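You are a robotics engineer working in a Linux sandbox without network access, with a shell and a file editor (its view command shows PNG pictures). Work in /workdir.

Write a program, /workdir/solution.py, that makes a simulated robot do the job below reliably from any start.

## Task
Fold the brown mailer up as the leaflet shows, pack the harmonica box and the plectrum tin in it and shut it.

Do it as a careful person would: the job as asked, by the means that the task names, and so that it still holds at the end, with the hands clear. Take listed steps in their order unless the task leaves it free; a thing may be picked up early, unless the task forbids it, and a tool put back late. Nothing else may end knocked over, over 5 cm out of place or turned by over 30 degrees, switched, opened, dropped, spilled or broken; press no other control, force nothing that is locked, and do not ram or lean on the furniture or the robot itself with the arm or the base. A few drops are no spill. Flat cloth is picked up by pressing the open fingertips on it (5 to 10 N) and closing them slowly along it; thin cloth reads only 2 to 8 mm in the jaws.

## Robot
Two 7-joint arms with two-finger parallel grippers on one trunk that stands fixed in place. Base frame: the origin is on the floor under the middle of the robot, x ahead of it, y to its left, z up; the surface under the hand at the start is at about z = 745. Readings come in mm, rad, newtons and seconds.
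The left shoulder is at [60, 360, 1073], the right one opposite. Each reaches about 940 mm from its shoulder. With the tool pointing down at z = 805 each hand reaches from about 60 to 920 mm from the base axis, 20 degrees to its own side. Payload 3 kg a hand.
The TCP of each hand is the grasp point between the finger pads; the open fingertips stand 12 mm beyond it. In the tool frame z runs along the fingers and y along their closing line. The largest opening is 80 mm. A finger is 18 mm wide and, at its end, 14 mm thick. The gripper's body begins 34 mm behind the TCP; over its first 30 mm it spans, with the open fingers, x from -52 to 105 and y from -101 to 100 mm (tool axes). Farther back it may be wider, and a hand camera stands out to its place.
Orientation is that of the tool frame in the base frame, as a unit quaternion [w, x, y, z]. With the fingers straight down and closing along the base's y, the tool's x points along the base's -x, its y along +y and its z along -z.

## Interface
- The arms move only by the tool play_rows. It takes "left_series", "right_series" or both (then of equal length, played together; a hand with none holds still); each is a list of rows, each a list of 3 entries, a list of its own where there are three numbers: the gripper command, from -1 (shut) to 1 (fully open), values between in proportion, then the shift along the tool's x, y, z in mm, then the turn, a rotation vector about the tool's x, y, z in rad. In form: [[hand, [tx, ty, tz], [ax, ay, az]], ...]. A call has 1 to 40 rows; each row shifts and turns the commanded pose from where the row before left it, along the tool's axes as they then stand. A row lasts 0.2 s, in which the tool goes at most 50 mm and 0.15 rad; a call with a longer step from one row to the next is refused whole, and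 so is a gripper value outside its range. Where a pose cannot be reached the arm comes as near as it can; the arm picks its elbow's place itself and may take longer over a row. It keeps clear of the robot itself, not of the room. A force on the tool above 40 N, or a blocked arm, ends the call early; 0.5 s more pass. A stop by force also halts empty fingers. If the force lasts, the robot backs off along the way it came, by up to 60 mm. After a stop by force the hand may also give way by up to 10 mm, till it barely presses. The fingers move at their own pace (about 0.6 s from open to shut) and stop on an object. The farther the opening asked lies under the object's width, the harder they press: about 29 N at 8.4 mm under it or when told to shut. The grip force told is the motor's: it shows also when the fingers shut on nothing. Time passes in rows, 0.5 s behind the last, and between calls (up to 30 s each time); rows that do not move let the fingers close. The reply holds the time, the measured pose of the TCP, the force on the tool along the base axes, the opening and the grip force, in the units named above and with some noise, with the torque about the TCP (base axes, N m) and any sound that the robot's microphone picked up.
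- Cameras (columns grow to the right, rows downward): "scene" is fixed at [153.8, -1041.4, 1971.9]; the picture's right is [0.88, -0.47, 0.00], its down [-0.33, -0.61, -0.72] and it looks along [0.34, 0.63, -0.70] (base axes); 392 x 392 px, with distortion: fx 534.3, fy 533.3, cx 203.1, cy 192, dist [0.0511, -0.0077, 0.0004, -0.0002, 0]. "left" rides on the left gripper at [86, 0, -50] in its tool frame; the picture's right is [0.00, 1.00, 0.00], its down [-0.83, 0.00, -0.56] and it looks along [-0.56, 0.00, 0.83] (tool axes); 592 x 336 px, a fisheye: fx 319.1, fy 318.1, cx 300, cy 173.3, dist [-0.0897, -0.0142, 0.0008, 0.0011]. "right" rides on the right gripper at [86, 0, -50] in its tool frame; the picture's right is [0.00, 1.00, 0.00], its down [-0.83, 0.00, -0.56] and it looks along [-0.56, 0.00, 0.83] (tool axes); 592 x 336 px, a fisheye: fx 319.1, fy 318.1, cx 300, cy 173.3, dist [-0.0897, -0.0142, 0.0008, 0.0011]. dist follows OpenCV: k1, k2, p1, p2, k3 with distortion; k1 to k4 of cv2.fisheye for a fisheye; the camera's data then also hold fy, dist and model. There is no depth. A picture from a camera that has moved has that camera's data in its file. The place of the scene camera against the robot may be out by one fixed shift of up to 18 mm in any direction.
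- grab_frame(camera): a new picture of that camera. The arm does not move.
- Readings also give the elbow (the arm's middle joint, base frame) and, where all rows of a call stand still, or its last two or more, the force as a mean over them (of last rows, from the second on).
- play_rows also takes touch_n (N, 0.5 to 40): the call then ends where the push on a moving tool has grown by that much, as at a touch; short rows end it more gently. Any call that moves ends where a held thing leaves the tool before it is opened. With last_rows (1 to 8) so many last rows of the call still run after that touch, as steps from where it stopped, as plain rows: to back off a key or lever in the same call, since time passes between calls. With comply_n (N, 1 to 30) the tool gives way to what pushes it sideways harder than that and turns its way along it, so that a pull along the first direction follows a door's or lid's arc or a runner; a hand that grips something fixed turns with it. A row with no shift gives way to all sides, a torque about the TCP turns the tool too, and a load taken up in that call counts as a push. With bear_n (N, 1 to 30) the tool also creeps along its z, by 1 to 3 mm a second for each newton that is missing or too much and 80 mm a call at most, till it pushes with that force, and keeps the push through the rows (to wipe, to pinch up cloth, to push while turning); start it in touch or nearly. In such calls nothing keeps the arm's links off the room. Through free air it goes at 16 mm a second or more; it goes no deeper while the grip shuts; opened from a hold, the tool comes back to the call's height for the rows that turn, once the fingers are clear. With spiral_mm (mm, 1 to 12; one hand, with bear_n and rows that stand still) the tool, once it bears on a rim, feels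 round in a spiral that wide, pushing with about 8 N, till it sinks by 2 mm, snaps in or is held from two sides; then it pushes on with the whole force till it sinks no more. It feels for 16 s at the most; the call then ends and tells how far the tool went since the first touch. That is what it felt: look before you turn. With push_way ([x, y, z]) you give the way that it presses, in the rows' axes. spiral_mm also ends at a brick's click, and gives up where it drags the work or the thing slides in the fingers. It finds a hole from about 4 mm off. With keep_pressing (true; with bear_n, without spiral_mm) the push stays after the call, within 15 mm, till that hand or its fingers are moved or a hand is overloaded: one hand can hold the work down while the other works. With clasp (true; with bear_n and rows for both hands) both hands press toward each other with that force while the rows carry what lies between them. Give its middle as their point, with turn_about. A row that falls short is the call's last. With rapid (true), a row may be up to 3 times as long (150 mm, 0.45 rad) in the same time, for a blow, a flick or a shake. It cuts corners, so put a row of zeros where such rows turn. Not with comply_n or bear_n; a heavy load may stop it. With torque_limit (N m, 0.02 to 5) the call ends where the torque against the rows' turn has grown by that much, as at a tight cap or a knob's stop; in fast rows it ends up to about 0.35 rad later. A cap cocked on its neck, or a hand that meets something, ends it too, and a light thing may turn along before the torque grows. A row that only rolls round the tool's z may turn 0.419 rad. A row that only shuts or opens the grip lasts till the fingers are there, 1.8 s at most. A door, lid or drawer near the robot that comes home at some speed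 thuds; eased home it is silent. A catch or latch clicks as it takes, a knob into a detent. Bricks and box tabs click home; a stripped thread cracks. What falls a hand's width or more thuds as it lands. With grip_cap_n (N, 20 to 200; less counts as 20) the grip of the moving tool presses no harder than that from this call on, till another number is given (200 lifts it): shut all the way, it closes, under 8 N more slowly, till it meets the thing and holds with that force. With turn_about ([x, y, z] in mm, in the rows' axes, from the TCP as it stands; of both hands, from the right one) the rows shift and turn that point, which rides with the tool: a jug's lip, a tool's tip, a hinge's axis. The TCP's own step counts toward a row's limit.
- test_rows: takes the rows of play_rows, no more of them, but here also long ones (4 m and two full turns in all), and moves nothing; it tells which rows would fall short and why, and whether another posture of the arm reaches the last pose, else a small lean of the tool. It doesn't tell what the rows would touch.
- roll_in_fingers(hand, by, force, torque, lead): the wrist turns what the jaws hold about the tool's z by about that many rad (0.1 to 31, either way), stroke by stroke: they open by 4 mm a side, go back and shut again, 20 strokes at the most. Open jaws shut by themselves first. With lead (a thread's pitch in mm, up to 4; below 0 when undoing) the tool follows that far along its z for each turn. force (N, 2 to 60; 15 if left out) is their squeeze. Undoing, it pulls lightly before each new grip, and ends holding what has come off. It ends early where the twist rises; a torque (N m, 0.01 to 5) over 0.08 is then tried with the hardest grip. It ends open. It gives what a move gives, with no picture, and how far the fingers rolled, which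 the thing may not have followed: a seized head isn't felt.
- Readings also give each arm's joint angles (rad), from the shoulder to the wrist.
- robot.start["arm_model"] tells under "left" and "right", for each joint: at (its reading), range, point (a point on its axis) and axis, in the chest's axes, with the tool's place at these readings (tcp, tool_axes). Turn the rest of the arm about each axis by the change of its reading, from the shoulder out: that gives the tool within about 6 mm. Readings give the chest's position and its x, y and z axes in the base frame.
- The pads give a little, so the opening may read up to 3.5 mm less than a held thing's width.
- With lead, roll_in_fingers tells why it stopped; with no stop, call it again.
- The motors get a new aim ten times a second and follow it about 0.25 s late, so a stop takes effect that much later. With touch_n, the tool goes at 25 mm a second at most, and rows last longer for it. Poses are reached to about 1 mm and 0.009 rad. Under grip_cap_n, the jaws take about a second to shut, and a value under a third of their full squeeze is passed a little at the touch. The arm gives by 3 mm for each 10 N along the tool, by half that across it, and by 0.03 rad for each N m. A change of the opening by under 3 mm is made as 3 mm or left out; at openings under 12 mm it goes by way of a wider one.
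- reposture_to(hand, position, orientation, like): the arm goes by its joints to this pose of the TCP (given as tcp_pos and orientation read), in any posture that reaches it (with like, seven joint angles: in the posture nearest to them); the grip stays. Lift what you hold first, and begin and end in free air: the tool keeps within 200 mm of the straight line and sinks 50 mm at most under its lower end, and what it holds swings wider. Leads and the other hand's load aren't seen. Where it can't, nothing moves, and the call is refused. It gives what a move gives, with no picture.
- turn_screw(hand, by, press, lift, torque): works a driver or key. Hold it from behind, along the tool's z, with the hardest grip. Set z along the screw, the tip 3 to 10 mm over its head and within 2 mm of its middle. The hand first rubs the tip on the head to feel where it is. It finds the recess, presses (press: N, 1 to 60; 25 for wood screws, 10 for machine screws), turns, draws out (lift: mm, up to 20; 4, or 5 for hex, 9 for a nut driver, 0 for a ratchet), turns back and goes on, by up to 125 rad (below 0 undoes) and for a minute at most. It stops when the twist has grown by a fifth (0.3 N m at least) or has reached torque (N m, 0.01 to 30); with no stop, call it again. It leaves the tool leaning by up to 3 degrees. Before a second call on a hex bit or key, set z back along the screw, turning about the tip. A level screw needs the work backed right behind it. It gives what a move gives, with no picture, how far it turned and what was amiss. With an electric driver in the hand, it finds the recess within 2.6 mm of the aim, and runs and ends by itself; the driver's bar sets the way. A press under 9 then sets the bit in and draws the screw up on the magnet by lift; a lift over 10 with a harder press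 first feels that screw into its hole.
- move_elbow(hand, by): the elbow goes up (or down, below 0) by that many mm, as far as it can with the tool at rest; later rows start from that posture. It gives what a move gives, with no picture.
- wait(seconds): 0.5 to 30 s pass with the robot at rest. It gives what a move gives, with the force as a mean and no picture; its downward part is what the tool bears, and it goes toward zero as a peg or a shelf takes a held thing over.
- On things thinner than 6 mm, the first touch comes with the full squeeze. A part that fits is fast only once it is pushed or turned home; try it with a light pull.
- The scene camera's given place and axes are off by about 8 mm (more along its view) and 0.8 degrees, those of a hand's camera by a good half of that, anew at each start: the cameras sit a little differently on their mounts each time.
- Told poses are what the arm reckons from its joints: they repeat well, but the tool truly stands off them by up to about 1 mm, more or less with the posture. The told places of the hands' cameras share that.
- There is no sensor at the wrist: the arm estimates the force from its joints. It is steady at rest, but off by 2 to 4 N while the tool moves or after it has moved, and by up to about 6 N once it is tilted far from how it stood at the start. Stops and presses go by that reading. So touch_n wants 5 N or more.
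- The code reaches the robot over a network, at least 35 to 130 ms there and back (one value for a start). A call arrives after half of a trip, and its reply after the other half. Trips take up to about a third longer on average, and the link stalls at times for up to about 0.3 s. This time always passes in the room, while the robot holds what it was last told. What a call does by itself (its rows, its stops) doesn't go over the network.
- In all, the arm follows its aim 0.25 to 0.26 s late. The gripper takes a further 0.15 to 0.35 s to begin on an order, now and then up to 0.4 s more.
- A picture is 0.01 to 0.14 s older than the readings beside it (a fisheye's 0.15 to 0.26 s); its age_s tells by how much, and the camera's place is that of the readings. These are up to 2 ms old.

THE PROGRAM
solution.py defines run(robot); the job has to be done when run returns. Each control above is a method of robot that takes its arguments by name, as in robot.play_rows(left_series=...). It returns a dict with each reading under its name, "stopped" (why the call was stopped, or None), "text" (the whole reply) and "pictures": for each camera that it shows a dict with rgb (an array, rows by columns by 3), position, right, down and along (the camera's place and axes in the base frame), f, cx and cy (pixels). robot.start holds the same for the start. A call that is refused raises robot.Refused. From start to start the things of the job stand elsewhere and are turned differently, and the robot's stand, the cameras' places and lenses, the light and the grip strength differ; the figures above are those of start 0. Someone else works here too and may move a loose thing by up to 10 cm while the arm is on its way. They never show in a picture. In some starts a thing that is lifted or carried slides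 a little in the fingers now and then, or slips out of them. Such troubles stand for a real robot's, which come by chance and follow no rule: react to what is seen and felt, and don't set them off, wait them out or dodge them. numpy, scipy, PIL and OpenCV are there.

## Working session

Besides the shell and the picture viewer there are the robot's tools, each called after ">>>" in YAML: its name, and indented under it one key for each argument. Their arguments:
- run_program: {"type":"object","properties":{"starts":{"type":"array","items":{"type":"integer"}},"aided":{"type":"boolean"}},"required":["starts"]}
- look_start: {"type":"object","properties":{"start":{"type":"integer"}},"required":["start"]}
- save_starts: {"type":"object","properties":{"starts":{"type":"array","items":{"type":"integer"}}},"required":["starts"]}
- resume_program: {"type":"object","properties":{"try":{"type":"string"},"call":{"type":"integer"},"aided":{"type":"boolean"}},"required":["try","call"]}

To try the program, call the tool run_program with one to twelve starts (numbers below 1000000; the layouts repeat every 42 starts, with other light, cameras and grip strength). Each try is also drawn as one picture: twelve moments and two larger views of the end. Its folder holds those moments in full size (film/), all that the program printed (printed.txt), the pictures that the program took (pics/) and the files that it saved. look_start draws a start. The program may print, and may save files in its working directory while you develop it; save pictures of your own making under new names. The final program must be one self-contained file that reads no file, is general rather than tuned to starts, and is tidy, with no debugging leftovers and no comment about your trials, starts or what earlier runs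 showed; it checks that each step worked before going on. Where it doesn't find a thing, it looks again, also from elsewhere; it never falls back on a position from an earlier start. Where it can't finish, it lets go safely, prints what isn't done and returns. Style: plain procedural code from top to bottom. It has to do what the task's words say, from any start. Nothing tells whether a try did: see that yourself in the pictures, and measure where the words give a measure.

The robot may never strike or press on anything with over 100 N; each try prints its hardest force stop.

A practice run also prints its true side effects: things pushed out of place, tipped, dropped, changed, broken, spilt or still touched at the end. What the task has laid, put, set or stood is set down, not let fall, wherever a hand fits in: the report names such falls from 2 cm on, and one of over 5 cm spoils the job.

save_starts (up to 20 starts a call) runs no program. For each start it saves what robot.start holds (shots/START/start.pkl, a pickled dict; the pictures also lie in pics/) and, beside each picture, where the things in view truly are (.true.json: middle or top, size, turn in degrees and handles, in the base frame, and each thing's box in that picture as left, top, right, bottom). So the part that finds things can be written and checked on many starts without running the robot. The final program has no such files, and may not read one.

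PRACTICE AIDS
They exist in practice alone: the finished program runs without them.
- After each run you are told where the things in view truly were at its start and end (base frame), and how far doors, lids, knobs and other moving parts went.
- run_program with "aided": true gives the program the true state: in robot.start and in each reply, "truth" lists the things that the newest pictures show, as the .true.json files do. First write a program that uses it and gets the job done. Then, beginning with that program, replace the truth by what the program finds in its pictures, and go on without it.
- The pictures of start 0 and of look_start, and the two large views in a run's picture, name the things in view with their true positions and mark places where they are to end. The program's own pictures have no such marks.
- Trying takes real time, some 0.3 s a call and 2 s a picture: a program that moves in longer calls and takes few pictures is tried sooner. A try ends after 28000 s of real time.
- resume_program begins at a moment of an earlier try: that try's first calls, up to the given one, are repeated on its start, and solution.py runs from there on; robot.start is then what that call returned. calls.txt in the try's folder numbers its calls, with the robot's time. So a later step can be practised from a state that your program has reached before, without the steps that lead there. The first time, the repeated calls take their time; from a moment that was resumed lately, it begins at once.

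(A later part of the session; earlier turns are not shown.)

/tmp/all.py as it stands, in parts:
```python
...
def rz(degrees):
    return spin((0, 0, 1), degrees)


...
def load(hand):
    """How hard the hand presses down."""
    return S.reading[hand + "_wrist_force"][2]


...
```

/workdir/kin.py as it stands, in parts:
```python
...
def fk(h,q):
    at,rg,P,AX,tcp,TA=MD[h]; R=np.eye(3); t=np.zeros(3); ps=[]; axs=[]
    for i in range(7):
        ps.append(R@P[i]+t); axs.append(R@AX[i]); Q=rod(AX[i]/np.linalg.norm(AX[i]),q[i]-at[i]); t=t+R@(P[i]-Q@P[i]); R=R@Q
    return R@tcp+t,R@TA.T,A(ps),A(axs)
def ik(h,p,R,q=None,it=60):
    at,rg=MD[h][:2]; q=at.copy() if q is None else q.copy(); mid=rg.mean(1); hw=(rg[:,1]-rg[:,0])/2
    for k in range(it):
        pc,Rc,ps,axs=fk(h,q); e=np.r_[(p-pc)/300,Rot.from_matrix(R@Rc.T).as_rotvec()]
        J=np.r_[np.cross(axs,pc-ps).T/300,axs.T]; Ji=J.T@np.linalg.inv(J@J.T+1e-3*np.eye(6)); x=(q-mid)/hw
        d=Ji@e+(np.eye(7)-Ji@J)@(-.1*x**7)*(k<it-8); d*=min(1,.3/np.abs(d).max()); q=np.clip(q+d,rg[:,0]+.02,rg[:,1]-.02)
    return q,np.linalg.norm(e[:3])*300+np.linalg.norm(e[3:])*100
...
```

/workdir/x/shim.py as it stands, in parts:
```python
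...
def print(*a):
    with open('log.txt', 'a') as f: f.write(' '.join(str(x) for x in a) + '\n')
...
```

```bash
cd /workdir && cat p/2_sight.py
```

```text
# ---------------------------------------------------------------- the shapes of the things

def rectangle(x0, x1, y0, y1):
    return [(x0, y0), (x1, y0), (x1, y1), (x0, y1)]


def mailer_panels():
    """The flat blank: each panel's parent, a point and the axis of its crease, and its outline."""
    ear = [(85, 59.5), (136, 59.5), (136, 101), (112, 116), (85, 116)]
    wing = [(77, 122), (95, 127), (112, 142), (130, 168), (130, 203), (77, 222)]
    tuck = [(-72, 229.5), (72, 229.5), (72, 270), (66, 280), (56, 286), (-56, 286), (-66, 280), (-72, 270)]
    panels = {
        "floor": (None, None, None, rectangle(-88, 88, -56.5, 56.5)),
        "front": ("floor", (0, -56.5, 0), (-1, 0, 0), rectangle(-85, 85, -119, -56.5)),
        "back": ("floor", (0, 56.5, 0), (1, 0, 0), rectangle(-85, 85, 56.5, 120)),
        "lid": ("back", (0, 120, 0), (1, 0, 0), rectangle(-77, 77, 120, 229.5)),
        "tuck": ("lid", (0, 229.5, 0), (1, 0, 0), tuck),
    }
    for side, sign in (("right ", 1), ("left ", -1)):
        for name, parent, crease, outline in (
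                ("front ear", "front", 85, [(x, -y) for x, y in ear]),
                ("back ear", "back", 85, ear),
                ("wing", "lid", 77, wing),
                ("outer", "floor", 88, rectangle(88, 151.5, -58, 58)),
                ("top", side + "outer", 151.5, rectangle(151.5, 158, -53, 53)),
                ("inner", side + "top", 158, [(158, -53), (218.3, -50), (218.3, 50), (158, 53)])):
            panels[side + name] = (parent, (sign * crease, 0, 0), (0, -sign, 0),
                                   [(sign * x, y) for x, y in outline])
    return panels


def face(corners):
    """The edges of a convex face, repeated to make eight."""
    corners = np.array(corners, float)
    return np.resize(np.stack([corners, np.roll(corners, -1, 0)], 1), (8, 2, 3))


def slab(length, width, top):
    foot = rectangle(-length / 2, length / 2, -width / 2, width / 2)
    sides = [face([(*a, 0), (*b, 0), (*b, top), (*a, top)]) for a, b in zip(foot, foot[1:] + foot[:1])]
    return np.array(sides + [face([(*corner, top) for corner in foot])])


PANELS = mailer_panels()
PANEL_FACES = {name: np.array([face([(x, y, z) for x, y in panel[3]]) for z in (-1.5, 1.5)])
               for name, panel in PANELS.items()}
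TIN, HARMONICA = "plectrum tin", "harmonica box"
SIZES = {TIN: (79, 51, 19), HARMONICA: (105, 34, 22)}
ITEM_FACES = {name: slab(*size) for name, size in SIZES.items()}


def faces_of(name, state):
    """The faces of a thing in the base frame.

    The mailer's state holds the angle of each crease, an item's the height where its colour begins.
    """
    if name in SIZES:
        lowest = min(state.get("foot", 0), SIZES[name][2] - 1)
        faces = np.maximum(ITEM_FACES[name], [-np.inf, -np.inf, lowest]) + [0, 0, state.get("z", 0)]
    else:
        tipped = rx(-state.get("tip", 0))
        poses = {"floor": (tipped, [0, 56.5, 1.5] - tipped @ [0, 56.5, 0])}
        for panel, (parent, point, axis, _) in PANELS.items():
            if parent:
                axes, origin = poses[parent]
                folded = axes @ spin(axis, state.get(panel, 0))
                poses[panel] = (folded, origin + (axes - folded) @ point)
        faces = np.concatenate([PANEL_FACES[panel] @ axes.T + origin for panel, (axes, origin) in poses.items()])
    return faces @ rz(state["yaw"]).T + [state["x"], state["y"], TABLE]


# ---------------------------------------------------------------- pictures

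# Colours as (log red/green, log green/blue) against the table's own, and how far they may stray.
# Folded, the card has deeper colours in its own shade; they are too like the floor's to search for the blank by.
COLOURS = {"table": ([(0, 0)], 0.08), "blank": ([(0.33, 0.16), (0.37, 0.21)], 0.10),
           "mailer": ([(0.33, 0.16), (0.38, 0.25), (0.42, 0.34)], 0.10),
           TIN: ([(0.98, 0.12)], 0.33), HARMONICA: ([(-0.11, -0.38)], 0.15)}
CELL = 4
GRID = np.stack(np.meshgrid(np.arange(160, 1080, CELL), np.arange(-720, 720, CELL), indexing="ij"), -1)


def tints(rgb):
    """Each pixel's colour as log ratios, and whether it is bright enough to tell."""
    logs = np.log(cv2.GaussianBlur(rgb, (0, 0), 0.8) + 4)
    return logs[..., :2] - logs[..., 1:], logs.mean(2) > 3


def table_tint(rgb):
    """The commonest greenish colour of a picture."""
    chroma, lit = tints(rgb)
    greenish = chroma[lit & (chroma[..., 0] < 0)]
    tint = np.percentile(greenish, [30, 50], axis=0).diagonal()
    for radius in (0.15, 0.1, 0.06, 0.06):
        tint = np.median(greenish[np.linalg.norm(greenish - tint, axis=1) < radius], 0)
    return tint


def make_view(hand, picture):
    """A picture with its colours sorted. A camera's first picture tells how it shows the table."""
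    rgb = picture["rgb"].astype(np.float32)
    if hand not in S.green:
        S.green[hand] = table_tint(rgb)
    ratios = np.exp(S.green[hand] + COLOURS["blank"][0][0] - 0.03)
    for channel, full, most in ((1, 248, 290), (0, 235, 380)):  # where bright card fills a channel, the next one tells
        likely = np.clip(rgb[..., channel + 1] * ratios[channel], rgb[..., channel], most)
        rgb[..., channel] = np.where(rgb[..., channel] > full, likely, rgb[..., channel])
    chroma, lit = tints(rgb)
    chroma = chroma - S.green[hand]
    rows, columns = np.indices(lit.shape)
    lit &= (rows < picture["cy"] + 75) | (abs(abs(columns - picture["cx"]) - 145) > 65)        # not the open fingers
    masks = {name: lit & (np.linalg.norm(chroma[:, :, None] - colours, axis=3).min(2) < radius)
             for name, (colours, radius) in COLOURS.items()}
    masks[TIN] = filled(masks[TIN]) & ~masks["table"]           # glare can whiten all of its lid but the rim
    return dict(picture, hand=hand, chroma=chroma, masks=masks)


def shoot(hand):
    return make_view(hand, S.robot.grab_frame(camera=hand)["pictures"][hand])


def camera(view, mount=None):
    """The place and axes of a view's camera, corrected for how it sits on its mount."""
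    mount = S.mount[view["hand"]] if mount is None else mount
    axes = np.column_stack([view["right"], view["down"], view["along"]])
    return view["position"] + axes @ mount[:3], axes @ rx(mount[3]) @ ry(mount[4]) @ rz(mount[5])


def fisheye(view, angle):
    return angle * np.polyval([*view["dist"][3::-1], 1], angle ** 2)


def pixels_of(view, points):
    eye, axes = camera(view)
    x, y, z = np.moveaxis((points - eye) @ axes, -1, 0)
    radius = np.hypot(x, y) + 1e-9
    scale = fisheye(view, np.minimum(np.arctan2(radius, z), 1.35)) / radius
    return x * scale * view["f"] + view["cx"], y * scale * view["fy"] + view["cy"]


def rays_of(view, pixels):
    """Unit rays through (column, row) pixels, in the camera's axes."""
    flat = (pixels - [view["cx"], view["cy"]]) / [view["f"], view["fy"]]
    radius = np.linalg.norm(flat, axis=1) + 1e-9
    angles = np.linspace(0, 1.35, 200)
    angle = np.interp(radius, fisheye(view, angles), angles)
    return np.column_stack([flat * (np.sin(angle) / radius)[:, None], np.cos(angle)])


def plan_view(views, name, height, grid=GRID):
    """The cells of a grid in which a view shows the colour at that height."""
    points = np.dstack([grid, np.full(grid.shape[:2], TABLE + height)])
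    seen = np.zeros(grid.shape[:2], bool)
    for view in views:
        columns, rows = np.float32(pixels_of(view, points))
        seen |= cv2.remap(view["masks"][name].astype(np.uint8), columns, rows, cv2.INTER_NEAREST) > 0
    return seen


def grow(mask, cells):
    return cv2.dilate(mask.astype(np.uint8), cv2.getStructuringElement(cv2.MORPH_ELLIPSE, (2 * cells + 1,) * 2)) > 0


def shrink(mask, cells):
    return ~grow(~mask, cells)


def filled(mask):
    """Each patch of a mask filled out to its convex hull."""
    hulls = np.zeros(mask.shape, np.uint8)
    for outline in cv2.findContours(grow(mask, 2).astype(np.uint8), cv2.RETR_EXTERNAL, cv2.CHAIN_APPROX_SIMPLE)[0]:
        cv2.fillConvexPoly(hulls, cv2.convexHull(outline), 1)
    return shrink(hulls > 0, 2)


def blobs(mask):
    """The connected parts of a mask, largest first."""
    count, labels, stats, _ = cv2.connectedComponentsWithStats(mask.astype(np.uint8))
    return [labels == 1 + i for i in np.argsort(-stats[1:count, cv2.CC_STAT_AREA])[:4]]


def on_table(view, mask):
    """The parts of a mask that border on the table, as far as the table lies behind them."""
    eye, axes = camera(view)
    rays = rays_of(view, np.argwhere(mask)[:, ::-1]) @ axes.T
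    places = eye[:2] + rays[:, :2] * (eye[2] - TABLE) / np.maximum(-rays[:, 2:], 0.01)
    cells = np.clip((places - GRID[0, 0]) / CELL, 0, np.array(S.top.shape) - 1).astype(int)
    mask[mask] = shrink(S.top, 3)[tuple(cells.T)]
    labels = cv2.connectedComponents(grow(mask, 2).astype(np.uint8))[1]
    return mask & np.isin(labels, labels[grow(view["masks"]["table"], 2)])


def samples(view, name, centre, reach):
    """Rays near a place that meet the thing (+1), its outline (0) or the ground about it (-1)."""
    colour = np.array(COLOURS[name][0][0])
    score = view["chroma"] @ colour / (colour @ colour) - 0.55
    thing = shrink(view["masks"][name], 1)
    ground = shrink(view["masks"]["table"] | view["masks"]["mailer"] & (name in SIZES), 1)
    if name == "mailer":
        thing = on_table(view, thing)
    border = grow(thing, 4) & grow(ground, 4)
    outline = []
    for down, right in ((0, 1), (1, 0)):
        after = np.roll(score, (-down, -right), (0, 1))
        rows, columns = np.nonzero(border & (score * after < 0))
        part = score[rows, columns] / (score - after)[rows, columns]
        outline.append(np.column_stack([columns + right * part, rows + down * part]))
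    eye, axes = camera(view)
    toward = (np.array([*centre, TABLE + 10]) - eye) @ axes
    groups = []
    for pixels, most in ((np.argwhere(thing)[:, ::-1], 150), (np.vstack(outline), 450), (np.argwhere(ground)[:, ::-1], 300)):
        rays = rays_of(view, pixels)
        rays = rays[np.linalg.norm(np.cross(rays, toward), axis=1) < reach]
        groups.append(np.random.default_rng(0).permutation(rays)[:most])
    return view, np.vstack(groups), np.repeat([1, 0, -1], [len(rays) for rays in groups])


def misfits(faces, sampled, mounts=None):
    """By how many pixels each sample disagrees with the silhouette of the faces."""
    errors = []
    for view, rays, labels in sampled:
        eye, axes = camera(view, mounts[view["hand"]] if mounts else None)
        edges = (faces - eye) @ axes
        normals = np.cross(edges[:, :, 0], edges[:, :, 1])
        inward = np.where(np.sum(normals[:, 0] * edges.mean((1, 2)), 1) < 0, -1, 1)
        normals *= inward[:, None, None] / np.linalg.norm(normals, axis=2, keepdims=True)
        outside = -(normals @ rays.T).min(1).max(0) * view["f"]
        errors.append(np.where(labels == 0, outside, np.maximum(labels * outside, 0)))
    return np.concatenate(errors)


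def badness(errors, scale):
    return np.mean(errors ** 2 / (errors ** 2 + scale ** 2))


def solve(errors_at, start, spread, scales):
    """Robust least squares from coarse to fine, drawn toward the start by its spread."""
    values, prior = start.copy(), np.diag(1 / spread ** 2)
    for scale in scales:
        errors = errors_at(values)
        slopes = np.array([errors_at(values + step) - errors for step in 0.05 * np.eye(len(values))]) / 0.05
        weighted = slopes / (2 * scale * (1 + (errors / scale) ** 2)) ** 2
        values -= np.linalg.solve(weighted @ slopes.T + prior, weighted @ errors + prior @ (values - start))
    return values


def fit(name, guess, spread, sampled, coarse=15):
    """The state near a guess that suits the samples best, and the share of its outline that they miss."""
    def errors_at(values):
        return misfits(faces_of(name, {**guess, **dict(zip(spread, values))}), sampled)

    values = solve(errors_at, np.array([guess.get(key, 0) for key in spread], float),
                   np.array(list(spread.values()), float), np.geomspace(coarse, 1.2, 12))
    errors, labels = errors_at(values), np.concatenate([labels for _, _, labels in sampled])
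    wrong = np.sum(np.abs(errors[labels >= 0]) > 3) + np.sum(errors[labels < 0] > 3)
    return {**guess, **dict(zip(spread, values))}, wrong / max(np.sum(labels >= 0), 1) + (np.sum(labels == 0) < 25)


def best_fit(name, guesses, spread, sampled):
    """Fit from the likeliest of many guesses."""
    ranked = sorted(guesses, key=lambda guess: badness(misfits(faces_of(name, guess), sampled), 12))
    return min((fit(name, guess, spread, sampled) for guess in ranked[:6]), key=lambda result: result[1])


def find_item(name, views, z=0):
    """The state of the tin or the harmonica box, or None if the views do not show it."""
    length, width, height = SIZES[name]
    found = []
    for blob in blobs(shrink(grow(plan_view(views, name, z + height) & S.top, 6), 7)):
        x, y = GRID[blob].mean(0)
        if 0.15 < blob.sum() * CELL ** 2 / (length * width) < 2.5:
            guesses = [dict(x=x, y=y, z=z, yaw=yaw, foot=12) for yaw in range(0, 180, 30)]
            sampled = [samples(view, name, (x, y), 85) for view in views]
            found.append(best_fit(name, guesses, dict(x=30, y=30, yaw=30, foot=5), sampled))
    state, missed = min(found, key=lambda result: result[1], default=(None, 1))
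    return state if missed < 0.4 else None


def find_blank(views, most_missed=0.25):
    """The state of the flat blank, or None if the views do not show it."""
    for blob in blobs(shrink(plan_view(views, "blank", 3), 2))[:1]:
        middle = GRID[blob].mean(0)
        guesses = []
        for yaw in range(-180, 180, 10):
            x, y = middle - rz(yaw)[:2, 1] * 55
            guesses.append(dict(x=x, y=y, yaw=yaw))
        sampled = [samples(view, "blank", middle, 270) for view in views]
        state, missed = best_fit("mailer", guesses, dict(x=40, y=40, yaw=15), sampled)
        if missed < most_missed:
            return state
    return None


def calibrate(views, blank):
    """Work out how each camera sits on its hand from views of the blank taken from different sides."""
    sampled = [samples(view, "blank", (blank["x"], blank["y"]), 300) for view in views]

    def errors_at(values):
        return misfits(faces_of("mailer", dict(zip(("x", "y", "yaw"), values))), sampled,
                       dict(left=values[3:9], right=values[9:]))

    values = solve(errors_at, np.r_[blank["x"], blank["y"], blank["yaw"], np.zeros(12)],
                   np.r_[20, 20, 5, [4, 4, 4, 0.5, 0.5, 0.5] * 2], np.geomspace(10, 0.8, 14))
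    S.mount = dict(left=values[3:9], right=values[9:])
    return dict(zip(("x", "y", "yaw"), values))


def track(views, changed):
    """Bring the mailer's state up to date. `changed` gives the range of each angle that is in doubt."""
    spread = {**dict.fromkeys(list(PANELS)[1:], 4), **dict.fromkeys(changed, 12), "x": 8, "y": 8, "yaw": 3}
    sampled = [samples(view, "mailer", (S.mailer["x"], S.mailer["y"]), 330) for view in views]

    def refined(state):
        for coarse in (8, 3):
            for key, (low, high) in changed.items():
                options = [{**state, key: angle} for angle in np.arange(low, high + 1, 5.0)]
                state = min(options, key=lambda option: badness(misfits(faces_of("mailer", option), sampled), 6)
                            + 4e-5 * abs(option[key] - S.mailer.get(key, 0)))
            state, missed = fit("mailer", state, spread, sampled, coarse)
        return state, missed

    state, missed = refined(S.mailer)
    if missed > 0.1:
        shifts = range(-100, 101, 25)
        guesses = [{**S.mailer, "x": S.mailer["x"] + x, "y": S.mailer["y"] + y, "yaw": S.mailer["yaw"] + yaw}
                   for x in shifts for y in shifts for yaw in (-15, 0, 15)]
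        moved, _ = best_fit("mailer", guesses, dict(x=30, y=30, yaw=15), sampled)
        state, missed = min((state, missed), refined(moved), key=lambda result: result[1])
    if missed < 0.2:
        S.mailer = state
    return missed < 0.2
```

```bash
cd /workdir && cat p/3_layout.py
```

```text
# ---------------------------------------------------------------- the table and what lies on it

# Where the hands and the blank pass low over the table during the work (X, X, Y, Y).
WORK_ZONES = ((-335, 335, -150, 130), (-375, 375, -45, 45), (-150, 150, 0, 295), (0, 235, 0, 260))
OVERHANG = 78               # the floor's middle lies this far from the table's edge when the front wall overhangs
NEAREST = 460               # nearer to the robot, the arms are too cramped to fold
SHOULDER = (60, 360)
REACH = 790                 # from the shoulder, with the fingers down
EDGE_BLUR = 3               # by this much the table's colour ends short of its edge
CORNER = (137.5, 58)        # the corner between an ear and a side wall


def cover(polygons):
    """The cells of the grid under convex polygons, given by points in the base frame."""
    mask = np.zeros(GRID.shape[:2], np.uint8)
    for points in polygons:
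        cells = (np.reshape(points, (-1, np.shape(points)[-1]))[:, :2] - GRID[0, 0]) / CELL
        cv2.fillConvexPoly(mask, cv2.convexHull(np.round(cells[:, ::-1]).astype(np.int32)), 1)
    return mask > 0


def placed(state, points):
    """Points of a thing's own frame in the base frame."""
    return np.array(points, float) @ rz(state["yaw"])[:2, :2].T + [state["x"], state["y"]]


def zones(state):
    return cover(placed(state, rectangle(*zone)) for zone in WORK_ZONES)


def footprint(name):
    return cover(faces_of(name, S.mailer if name == "mailer" else S.items[name]))


def shoot_both(place, axes):
    point = at(place, axes, jaw=80)
    move(point, mirrored(point), rest=2)
    for hand in HANDS:
        settle(hand)
    return [shoot(hand) for hand in HANDS]


def update_items(views):
    for name in SIZES:
        state = find_item(name, views)
        if state:
            S.items[name] = state


def survey():
    """Find the blank and the items, map the table, and choose the place to work at."""
    views = []
    for x, y in ((500, 0), (560, 130), (560, -130)):
        set_frame(x, y, -90)
        views += shoot_both((170, -70, 370), aim(-100, -6)) + shoot_both((230, 60, 300), aim(5))
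        blank = find_blank(views, 0.55)
        if blank:
            S.mailer = calibrate(views, blank)
            green = plan_view(views, "table", 0)
            S.top = cover([GRID[green & blobs(shrink(green | footprint("mailer"), 1))[0]]])
            update_items(views)
            if len(S.items) == len(SIZES):
                break
    else:
        raise RuntimeError("the mailer, the tin or the harmonica box is not to be seen")
    strip = np.stack(np.meshgrid(np.arange(200, 600), np.arange(-250, 251, 10), indexing="ij"), -1)
    on_table = plan_view(views[2:4], "table", 0, strip)
    S.edge = np.percentile(strip[on_table.argmax(0), 0, 0][on_table.any(0)], 30) - EDGE_BLUR
    loose = grow(footprint("mailer"), 3) | grow(footprint(TIN) | footprint(HARMONICA), 9)
    S.clutter = grow(shrink(shrink(S.top, 2) & ~green & ~loose, 1), 1)

    def drawback(place):
        off_table = cover([placed(place, rectangle(-300, 300, 0, 130))]) & ~S.top
        return ((grow(zones(place), 2) & S.clutter).sum() + off_table.sum() / 5
                + abs(place["y"]) / 20 + abs(place["x"] - 480) / 20)

    S.place = min((dict(x=max(S.edge + depth, NEAREST), y=y, yaw=-90)
                   for depth in range(90, 171, 10) for y in range(-100, 101, 10)), key=drawback)


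def look_at_blank():
    """Look at the flat blank and the items with both hands."""
    for x, y, height in ((S.mailer["x"], S.mailer["y"], 300), (520, 0, 380)):
        set_frame(np.clip(x, 440, 600), np.clip(y, -120, 120), -90)
        point = at((190, -30, height), aim(-30))
        reposture(worker(), point, ELBOW_UP)
        reposture(holder(), mirrored(point), ELBOW_UP)
        views = shoot_both((190, -30, height), aim(-30))
        update_items(views)
        blank = find_blank(views)
        if blank:
            S.mailer = blank
            return
    raise RuntimeError("the flat mailer is not to be seen")


# ---------------------------------------------------------------- picking up and setting down

def side_of(state):
    return 1 if state["y"] < S.place["y"] else -1


def in_reach(state, side):
    return np.hypot(state["x"] - SHOULDER[0], state["y"] + side * SHOULDER[1]) < REACH


def cramped(name):
    """Whether the item lies too far away for an upright hand, or too near a big thing."""
    item = S.items[name]
    body = cover([placed(item, rectangle(-29, 29, -101, 101))])
    return not in_reach(item, side_of(item)) or (body & grow(shrink(S.clutter, 10), 10)).any()


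def over_item(state, height, lean=0, **options):
    """Waypoint above an item with the jaws across it. A leaning hand takes it by its near end."""
    azimuth = wrap((state["yaw"] - S.yaw) * S.side + 80, 180) - 80
    x, y = local(state["x"], state["y"]) + 1.5 * lean * np.array(cos_sin(azimuth))
    return at((x, y, height), aim(azimuth, lean), **options)


def draw_near(name):
    """Stretch out, press on an item's near edge and draw it toward the shoulder."""
    item, (length, width, height) = S.items[name], SIZES[name]
    middle = local(item["x"], item["y"])
    x, y = local(SHOULDER[0], -S.side * SHOULDER[1]) - middle
    azimuth = np.degrees(np.arctan2(y, x))
    c, s = cos_sin(azimuth - (item["yaw"] - S.yaw) * S.side)
    edge = 1 / max(abs(c) / (length / 2 - 11), abs(s) / (width / 2 - 11))

    def tip(drawn, above, speed=None):
        x, y = middle + (edge + drawn) * np.array(cos_sin(azimuth))
        return at((x, y, height + above), aim(azimuth, 30), (8.8, 0, 12), 0, speed)

    move([tip(120, 110), tip(30, 40), tip(0, 7, 60)], rest=3, may_stop=True)
    move([tip(0, -2.5, 10), tip(120, -2.5, 40)], may_stop=True)
    move([by(worker(), (0, 0, 20), speed=40), tip(130, 110)])
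    S.items[name] = dict(item, **dict(zip("xy", tip(80 - edge, 0)["tcp"])))


def has_item(name):
    return 15 < opening(worker()) < SIZES[name][1] + 8


def seek(name):
    """Look for an item from high above with the worker, at one place after another."""
    for x, y in ((260, 40), (200, 180), (150, -60)):
        move(at((x, y, 330), aim(-50), jaw=80), rest=2)
        state = find_item(name, [shoot(worker())])
        if state:
            return state
    raise RuntimeError("the %s is not to be seen" % name)


def pick(name, height, lean=0):
    """Take an item with the worker's fingertips at a height, after a last look from right above it."""
    hand = worker()
    for _ in range(6):
        point = over_item(S.items[name], height, lean)
        if not in_reach(dict(zip("xy", point["tcp"] - 190 * point["axes"][:, 2])), S.side):
            draw_near(name)
        was = S.items[name]
        move(over_item(was, 130, lean, jaw=80), rest=2)
        settle(hand)
        state = S.items[name] = find_item(name, [shoot(hand)]) or seek(name)
        if np.hypot(state["x"] - was["x"], state["y"] - was["y"]) > 20:
            continue
        move([over_item(state, 90, lean), over_item(state, 36, lean)], rest=1)
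        if move(over_item(state, height, lean), speed=25, touch_n=8, may_stop=True):
            move(by(hand, jaw=0), rest=6, may_stop=True)
            if has_item(name):
                S.carried = name
                return
        move(by(hand, jaw=80), rest=3)
        move(by(hand, (0, 0, 90)))
    raise RuntimeError("the %s cannot be picked up" % name)


def carry(path, speed=150):
    """Move the carried item. Returns whether it is still in the hand."""
    arrived = move(path, speed=speed, rest=1, may_stop=True)
    if not arrived:
        move(by(worker()), rest=4, may_stop=True)
    if has_item(S.carried):
        return arrived or move(path[-1], speed=speed, rest=1)
    S.carried = None
    move(by(worker(), (0, 0, 60), jaw=80))
    return False


def release(gap):
    move(by(worker(), jaw=min(80, opening(worker()) + gap)), rest=4)
    S.carried = None


def put_down():
    """Set down whatever is carried, right where the hand is."""
    if S.carried:
        move(by(worker(), (0, 0, TABLE + 19 - measured(worker())["tcp"][2])), speed=25, touch_n=6, may_stop=True)
        release(6)


def parking_spot(name, avoid, side):
    """The free spot on one side of the work place that lies nearest to the item, or None."""
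    length, width, _ = SIZES[name]
    item = S.items[name]
    taken = avoid | ~grow(S.top, 2) | footprint("mailer") | grow(footprint(TIN if name == HARMONICA else HARMONICA), 8)
    own = np.ones((int(width + 24) // CELL | 1, int(length + 24) // CELL | 1), np.uint8)
    hand = np.ones((170 // CELL | 1, 80 // CELL | 1), np.uint8)
    free = (cv2.dilate(taken.astype(np.uint8), own) | cv2.dilate(S.clutter.astype(np.uint8), own)
            | cv2.dilate(S.clutter.astype(np.uint8), hand)) == 0
    ahead, aside = np.moveaxis(GRID - [S.place["x"], S.place["y"]], -1, 0)
    free &= (ahead < 300) & (-side * aside > 200) & (-side * aside < 340)
    distance = np.linalg.norm(GRID - [item["x"], item["y"]], axis=2) + ahead
    return dict(zip("xy", GRID[free][distance[free].argmin()]), yaw=-90) if free.any() else None


def park(name, spot):
    """Carry an item low over the table to a spot and set it down there."""
    lean = 15 if cramped(name) else 0
    pick(name, 9, lean)
    if carry([by(worker(), (0, -2 * lean, 36)), over_item(spot, 45, lean), over_item(spot, 22, lean)]):
        move(over_item(spot, 8, lean), speed=20, touch_n=6, may_stop=True)
        release(25)
        S.items[name] = spot
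        move(by(worker(), (0, 0, 100)))


# ---------------------------------------------------------------- laying the blank straight

def between(start, end, part):
    return dict(x=start["x"] + part * (end["x"] - start["x"]), y=start["y"] + part * (end["y"] - start["y"]),
                yaw=start["yaw"] + part * wrap(end["yaw"] - start["yaw"]))


def swept(start, end):
    """The cells that the blank and the pushing fingers pass over."""
    states = [between(start, end, part) for part in np.linspace(0, 1, 9)]
    fingers = rectangle(-175, 175, -85, 85)
    return cover([*(placed(state, fingers) for state in states),
                  *(polygon for state in states for polygon in faces_of("mailer", state)[::2])])


def stroke_toward(start, goal):
    """As much of the way to the goal as two fingers in corners of the blank can push it at once.

    Returns the end state and, for the right and the left wall, whether the finger stands behind it
    (+1) or before it (-1).
    """
    turn = np.clip(wrap(goal["yaw"] - start["yaw"]), -50, 50)
    in_line = (24 - np.sign(turn) * start["yaw"]) % 180     # after this turn the arms would cross
    if in_line > 10:
        turn = np.clip(turn, -in_line - 6, in_line + 6)
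    axes = rz(start["yaw"] + turn / 2)[:2, :2]
    shift = axes.T @ [goal["x"] - start["x"], goal["y"] - start["y"]]
    swing = 150 * np.radians(abs(turn))
    if abs(turn) > 15 or abs(shift[1]) < swing and abs(shift[0]) < 1.3 * abs(turn):
        shift *= min(1, 1.3 * abs(turn) / (np.linalg.norm(shift) + 1e-9))
        corners = (-1, 1) if turn > 0 else (1, -1)
    elif shift[1] > abs(shift[0]):
        shift, corners = np.array([np.clip(shift[0], -shift[1] / 2, shift[1] / 2), max(shift[1], swing)]), (-1, -1)
    else:
        shift, corners = np.array([shift[0], min(shift[1], -swing)]), (1, 1)
    x, y = axes @ shift
    return dict(x=start["x"] + x, y=start["y"] + y, yaw=start["yaw"] + turn), corners


def plan_strokes(state):
    """The strokes that take the blank to the table's edge, with its front wall toward the robot."""
    goal = dict(S.place, x=S.edge + OVERHANG)
    turning = dict(S.place, x=S.edge + 165, y=np.clip(S.place["y"], -60, 60))
    strokes = []
    while len(strokes) < 8:
        turn = abs(wrap(goal["yaw"] - state["yaw"]))
        if turn < 2.5 and abs(state["x"] - goal["x"]) < 4 and abs(state["y"] - goal["y"]) < 15:
            break
        end, corners = stroke_toward(state, turning if turn > 15 else goal)
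        far = np.hypot(state["x"] - turning["x"], state["y"] - turning["y"]) > 25
        if turn > 15 and far and (grow(swept(state, end), 2) & S.clutter).any():
            end, corners = stroke_toward(state, dict(turning, yaw=state["yaw"]))
        strokes.append((state, end, corners))
        state = end
    return strokes


def push_blank(start, end, corners):
    """Set a shut hand on the table in each of two corners of the blank and push it along."""
    middle = between(start, end, 0.5)
    walls = sorted((1, -1), key=lambda wall: placed(middle, (wall * 150, corners[wall < 0] * 67))[1])
    axes = aim(180 - 90 * round(middle["yaw"] / 90))
    aside, along = CORNER + abs(axes @ (8.8, FINGER, 0))[:2]

    def fingers(state, gap, heights, speed=None):
        set_frame(state["x"], state["y"], state["yaw"])
        return [at((wall * (aside + max(gap - 1, 0)), corners[wall < 0] * (along + gap), height),
                   axes, jaw=0, speed=speed) for wall, height in zip(walls, heights)]

    def apart(state):
        """Raised hands, on their own sides of the table and not too near the shoulders."""
        right, left = fingers(state, 8, (70, 70))
        spread = np.array([0, max(0, 300 - left["tcp"][1] + right["tcp"][1]) / 2, 0])
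        return [dict(point, tcp=np.maximum(point["tcp"] + shift, [390, -np.inf, 0]))
                for point, shift in ((right, -spread), (left, spread))]

    def go(*pairs, **options):
        move([pair[0] for pair in pairs], [pair[1] for pair in pairs], **options)

    go(apart(start), fingers(start, 8, (35, 35)), fingers(start, 8, (7, 7), 80), rest=1)
    go(fingers(start, 8, (-1.5, -1.5), 6), rest=1, may_stop=True)
    felt = [measured(hand)["tcp"][2] - FINGERTIPS[2] - TABLE for hand in (worker(), holder())]
    heights = [height + 1.3 if height > -0.8 else 1.7 for height in felt]      # beyond the table's edge, nothing is felt
    if max(felt) < 1.8:
        parts = np.linspace(0, 1, 2 + int(abs(end["yaw"] - start["yaw"]) / 6))
        go(fingers(start, 8, heights, 20), fingers(start, 1, heights, 30),
           *[fingers(between(start, end, part), 0, heights, 50) for part in parts],
           fingers(end, 0.1, heights, 0.5), fingers(end, 7, (3, 3), 40))
        start = end
    go(fingers(start, 8, (40, 40)), apart(start))


def clear_the_way(strokes):
    """Set an item aside that lies where the work needs room. Returns whether there was one."""
    needed = zones(S.place if strokes else dict(S.place, y=S.mailer["y"]))
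    passed = [swept(start, end) for start, end, _ in strokes]
    ever, next_up = np.any([needed, *passed], 0), [*passed, needed][0]
    for name in SIZES:
        own = side_of(S.items[name])
        sides = (own, -own) if in_reach(S.items[name], -own) else (own,)
        for avoid, side in ((avoid, side) for avoid in (ever, next_up) for side in sides):
            in_the_way = (footprint(name) & avoid).any() or avoid is ever and cramped(name)
            spot = parking_spot(name, avoid, side) if in_the_way else None
            if spot:
                S.side = side
                move(hold=at((-430, -60, 300), aim(-150)))
                park(name, spot)
                stand_by(worker())
                return True
    return False


def lay_out():
    """Clear the items out of the way and push the blank to the table's edge."""
    for attempt in range(16):
        strokes = plan_strokes(S.mailer)
        try:
            if attempt < 10 and clear_the_way(strokes):
                S.side = 1
            elif strokes:
                push_blank(*strokes[0])
            else:
                set_frame(S.mailer["x"], S.mailer["y"], S.mailer["yaw"])
                return
        except RuntimeError as trouble:
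            print("Trouble while laying out: %s" % trouble)
            put_down()
            S.side = 1
            for hand in HANDS:
                move_hand(hand, by(hand, (0, 0, max(0, TABLE + 120 - S.aimed[hand]["tcp"][2]))), speed=80, may_stop=True)
        look_at_blank()
    raise RuntimeError("the blank cannot be laid straight")
```

```bash
cd /workdir && sed -n 70,100p runs/068_start475/log.txt | cut -c1-250; ./rc 068_start475 210 222 j; grep -h "!!" runs/06[3-9]_*/log.txt | grep "passed its limit" | sed 's/.*!! call [0-9]* //' | sed 's/row [0-9]*/row/' | cut -c1-90 | sort | uniq -c
```

```text
193 426s latch_inner_wall- |r w3.0 > lt=88 li=91
      seen ok 0.00 -0.2,0.6,-0.3 
#### step 4 fold_lid_flaps from call 195
202 448s fold_wing- |r w3.0 > lw=93
      seen ok 0.00 1.7,0.9,-0.6 
207 459s   leave_card
208 462s let_go_of_front
      seen ok 0.00 0.1,0.1,-0.6 
      seen ok 0.00 -0.5,-0.6,-0.4 
216 478s   slide_back |l w3.0
216 478s hold_upright_front |l w3.0
   !! call 217 ['stopped (right hand): the force on the tool passed its limit at 52 N ']
225 501s fold_wing |l w3.0 > rw=94 M-1,0,6 y0 t3
      seen ok 0.00 -0.7,-1.0,0.2 
230 510s   leave_card-
231 514s let_go_of_front-
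      seen ok 0.02 -0.2,0.7,-0.6 L -2/-0; rw 35/94
      seen ok 0.00 -0.3,0.9,-0.5 rw 35/94
241 534s   hold_top |l F-1,0,19 e0,2,7
248 553s   leave_card |l F-2,1,15 e0,1,5 > L=-53 T=53 M4,1,0 y0 t0
249 555s fold_tuck |l F-2,1,16 e0,1,5 M4,1,0 y0 t0
      seen ok 0.02 -0.7,-0.3,-0.3 L -53/-53
#### step 5 pack_tin from call 251
      seen ok 0.01 0.2,1.1,-0.5 rw 32/94
      seen ok 0.01 -0.5,0.8,-0.7 lw 84/92; rw 33/94
262 580s hold_top |l F-2,0,19 e1,2,7
      item plec 2.2,0.5,-1.0 true [652.0, -328.0, 754.0] 0
268 591s pick plec |l F-4,-1,16 e0,1,5 |r w50.5 M3,-1,0 y0 t0
269 595s carry |l F-4,0,15 e0,1,5 |r w50.5 M3,-1,0 y0 t0
270 597s carry |l F-4,0,15 e0,1,5 |r w50.5 > L=-86 M3,-1,0 y0 t0
      item plec -2.1,1.0,0.4 true [490.0, -18.0, 757.0] 0
frame [486.  -1. 745.] -91.0
213 473s l(-25,-56,152)w36[-0.7  1.2  1.6  2.3 -1.3  1.3 -0.1] r(191,-31,250)w80[-1.3  1.2  1.9  2.5 -1.1  1.4  0.2] M0,0,1 y-91 t0 ri=92 rt=88 ro=90 lbe=90 rfe=90 lt=88 li=91 lo=90 lw=93 rbe=90 B=90 F=90 lfe=90
215 475s l(-25,-56,28)w36[-0.6  1.3  1.3  2.3 -1.5  1.2  0. ] r(191,-31,250)w80[-1.3  1.2  1.9  2.5 -1.1  1.4  0.2] M0,0,1 y-91 t0 
216 478s l(-25,-56,28)w3[-0.6  1.3  1.3  2.2 -1.5  1.2  0. ] r(191,-31,250)w80[-1.3  1.2  1.9  2.5 -1.1  1.4  0.2] M0,-1,2 y-91 t0 
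220 489s l(-25,-55,27)w3[-0.6  1.3  1.3  2.2 -1.5  1.2  0. ] r(115,131,101)w80[ 0.2  0.6 -0.1  2.   1.6  1.2 -2.6] M-1,0,7 y-91 t4 
221 491s l(-26,-55,27)w3[-0.6  1.3  1.3  2.2 -1.5  1.2  0. ] r(60,68,102)w80[ 0.3  0.5 -0.   2.2  1.7  1.1 -2.7] M-2,1,7 y-91 t3 rw=128
222 493s l(-26,-55,27)w3[-0.6  1.3  1.3  2.2 -1.5  1.2  0. ] r(56,53,102)w46[ 0.3  0.5 -0.   2.2  1.7  1.1 -2.7] M-1,0,7 y-91 t3 rw=134 L=-2
      1 ['stopped (right hand): the force on the tool passed its limit at 52 N ']
     10 ['stopped in row (left hand): the force on the tool passed its limit at 40 N ']
      3 ['stopped in row (right hand): the force on the tool passed its limit at 40 N ']
```

```bash
cd /workdir && cat kin.py | head -80; python3 - <<'E'
import pickle,numpy as np
rec=pickle.load(open('runs/068_start475/rec.pkl','rb'))
print([e['call'] for e in rec if 212<e['call']<222])
E
sed -n 215,222p runs/068_start475/calls.txt | cut -c1-300
```

```text
import numpy as np,pickle
from geo import *
S=pickle.load(open('/workdir/shots/30/start.pkl','rb')); M=S['arm_model']; CH=A(S['chest position'])
def model(h):
    m=M[h]; return A(m['at']),A(m['range']),A(m['point'])+CH,A(m['axis']),A(m['tcp'])+CH,A(m['tool_axes'])
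def rod(a,t):
    K=A([[0,-a[2],a[1]],[a[2],0,-a[0]],[-a[1],a[0],0]]); return np.eye(3)+np.sin(t)*K+(1-np.cos(t))*K@K
MD={h:model(h) for h in ('left','right')}
def fk(h,q):
    at,rg,P,AX,tcp,TA=MD[h]; R=np.eye(3); t=np.zeros(3); ps=[]; axs=[]
    for i in range(7):
        ps.append(R@P[i]+t); axs.append(R@AX[i]); Q=rod(AX[i]/np.linalg.norm(AX[i]),q[i]-at[i]); t=t+R@(P[i]-Q@P[i]); R=R@Q
    return R@tcp+t,R@TA.T,A(ps),A(axs)
def ik(h,p,R,q=None,it=60):
    at,rg=MD[h][:2]; q=at.copy() if q is None else q.copy(); mid=rg.mean(1); hw=(rg[:,1]-rg[:,0])/2
    for k in range(it):
        pc,Rc,ps,axs=fk(h,q); e=np.r_[(p-pc)/300,Rot.from_matrix(R@Rc.T).as_rotvec()]
        J=np.r_[np.cross(axs,pc-ps).T/300,axs.T]; Ji=J.T@np.linalg.inv(J@J.T+1e-3*np.eye(6)); x=(q-mid)/hw
        d=Ji@e+(np.eye(7)-Ji@J)@(-.1*x**7)*(k<it-8); d*=min(1,.3/np.abs(d).max()); q=np.clip(q+d,rg[:,0]+.02,rg[:,1]-.02)
    return q,np.linalg.norm(e[:3])*300+np.linalg.norm(e[3:])*100
def reach(h,hand,c=(490,0),q=None):
    p,R,g=hand; Q=rz(-90); q,e=ik(h,A([*c,745])+Q@p,Q@R,q); rg=MD[h][1]; m=np.minimum(q-rg[:,0],rg[:,1]-q)
    return q,'err%.0f j%d:%.2f q=%s'%(e,m.argmin()+1,m.min(),np.round(q,1))
if __name__=='__main__':
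    for h in MD: print(MD[h][1].tolist(), np.round(MD[h][2]).tolist()); print(fk(h,MD[h][0])[:2])
def swing(h,p,R,q):
    """walk the self-motion both ways; returns list of q"""
    out=[]; rg=MD[h][1]
    for sg in (-1,1):
        qq=q.copy(); prev=None; L=[]
        for k in range(200):
            pc,Rc,ps,axs=fk(h,qq); J=np.r_[np.cross(axs,pc-ps).T/300,axs.T]; n=np.linalg.svd(J)[2][-1]
            n=n*(np.sign(n@prev) if prev is not None else sg); prev=n; e=np.r_[(p-pc)/300,Rot.from_matrix(R@Rc.T).as_rotvec()]
            qq=qq+.04*n+np.linalg.pinv(J)@e
            if (qq<rg[:,0]).any() or (qq>rg[:,1]).any(): break
            L.append(qq.copy())
        out=L[::-1] if sg<0 else out+L
    return out
[213, 215, 216, 220, 221]
215 475.3 s play_rows
216 478.3 s play_rows
217 481.3 s reposture_to
218 482.2 s play_rows
219 484.8 s reposture_to
220 488.7 s play_rows
221 491.3 s play_rows
222 493.4 s play_rows
```

```bash
cd /workdir && python3 - <<'E'
import numpy as np
from kin import *
np.set_printoptions(suppress=True,precision=1,linewidth=200)
def show(tag,a,b):
    print(tag)
    for t in np.linspace(0,1,9):
        q=(1-t)*np.array(a)+t*np.array(b); p,R,ps,ax=fk('right',q)
        Q=rz(-91); O=np.array([486,-1,745])
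        print('  ',np.round(Q.T@(p-O)), 'z',np.round(Q.T@R[:,2],2),'wrist',np.round(Q.T@(ps[5]-O)))
show('direct',[-1.3,1.2,1.9,2.5,-1.1,1.4,0.2],[0,-.2,.1,2.6,0,.7,.1])
show('after elbow',[-2.3,0.3,2.7,2.5,-0.2,0.9,-0.5],[0,-.2,.1,2.6,0,.7,.1])
# in place
Q=rz(-91); O=np.array([486,-1,745]); p,R,_,_=fk('right',np.array([0,-.2,.1,2.6,0,.7,.1]))
q,e=ik('right',p,R,np.array([-1.3,1.2,1.9,2.5,-1.1,1.4,0.2])); print(q,e)
show('in place',q,[0,-.2,.1,2.6,0,.7,.1])
E
```

```text
direct
   [179. -41. 261.] z [-0.1  0.  -1. ] wrist [274. -74. 463.]
   [157. -91. 176.] z [ 0.1 -0.2 -1. ] wrist [227. -73. 389.]
   [ 167. -130.  112.] z [ 0.2 -0.4 -0.9] wrist [209. -79. 327.]
   [ 197. -148.   71.] z [ 0.3 -0.5 -0.8] wrist [214. -83. 286.]
   [ 233. -141.   54.] z [ 0.3 -0.5 -0.8] wrist [233. -82. 271.]
   [ 267. -114.   62.] z [ 0.3 -0.5 -0.8] wrist [257. -75. 283.]
   [292. -72.  93.] z [ 0.2 -0.3 -0.9] wrist [281. -70. 318.]
   [308. -26. 149.] z [ 0.1 -0.2 -1. ] wrist [303. -72. 369.]
   [318.  12. 223.] z [ 0.  0. -1.] wrist [325. -84. 426.]
after elbow
   [195. -13. 279.] z [ 0.  0. -1.] wrist [238. -95. 484.]
   [202. -18. 232.] z [-0.  -0.1 -1. ] wrist [246. -80. 444.]
   [216. -25. 190.] z [ 0.  -0.1 -1. ] wrist [253. -71. 407.]
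   [235. -28. 161.] z [ 0.  -0.2 -1. ] wrist [261. -67. 381.]
   [259. -27. 147.] z [ 0.1 -0.2 -1. ] wrist [272. -67. 368.]
   [281. -20. 150.] z [ 0.1 -0.2 -1. ] wrist [284. -68. 370.]
   [299.  -9. 168.] z [ 0.1 -0.1 -1. ] wrist [296. -71. 384.]
   [311.   3. 194.] z [ 0.1 -0.  -1. ] wrist [310. -77. 405.]
   [318.  12. 223.] z [ 0.  0. -1.] wrist [325. -84. 426.]
[-1.6  1.   1.8  2.5 -1.1  1.2  0.9] 3.9914101067795985e-13
in place
   [318.  12. 223.] z [ 0.  0. -1.] wrist [384. -51. 429.]
   [282. -30. 149.] z [ 0.1 -0.2 -1. ] wrist [341. -44. 365.]
   [274. -69.  96.] z [ 0.1 -0.3 -0.9] wrist [316. -48. 316.]
   [286. -92.  67.] z [ 0.2 -0.4 -0.9] wrist [308. -55. 288.]
   [305. -95.  60.] z [ 0.2 -0.5 -0.9] wrist [310. -60. 282.]
   [323. -78.  73.] z [ 0.2 -0.4 -0.9] wrist [315. -61. 297.]
   [331. -49. 107.] z [ 0.2 -0.3 -0.9] wrist [319. -63. 331.]
   [329. -16. 158.] z [ 0.1 -0.1 -1. ] wrist [321. -70. 376.]
   [318.  12. 223.] z [ 0.  0. -1.] wrist [325. -84. 426.]
```

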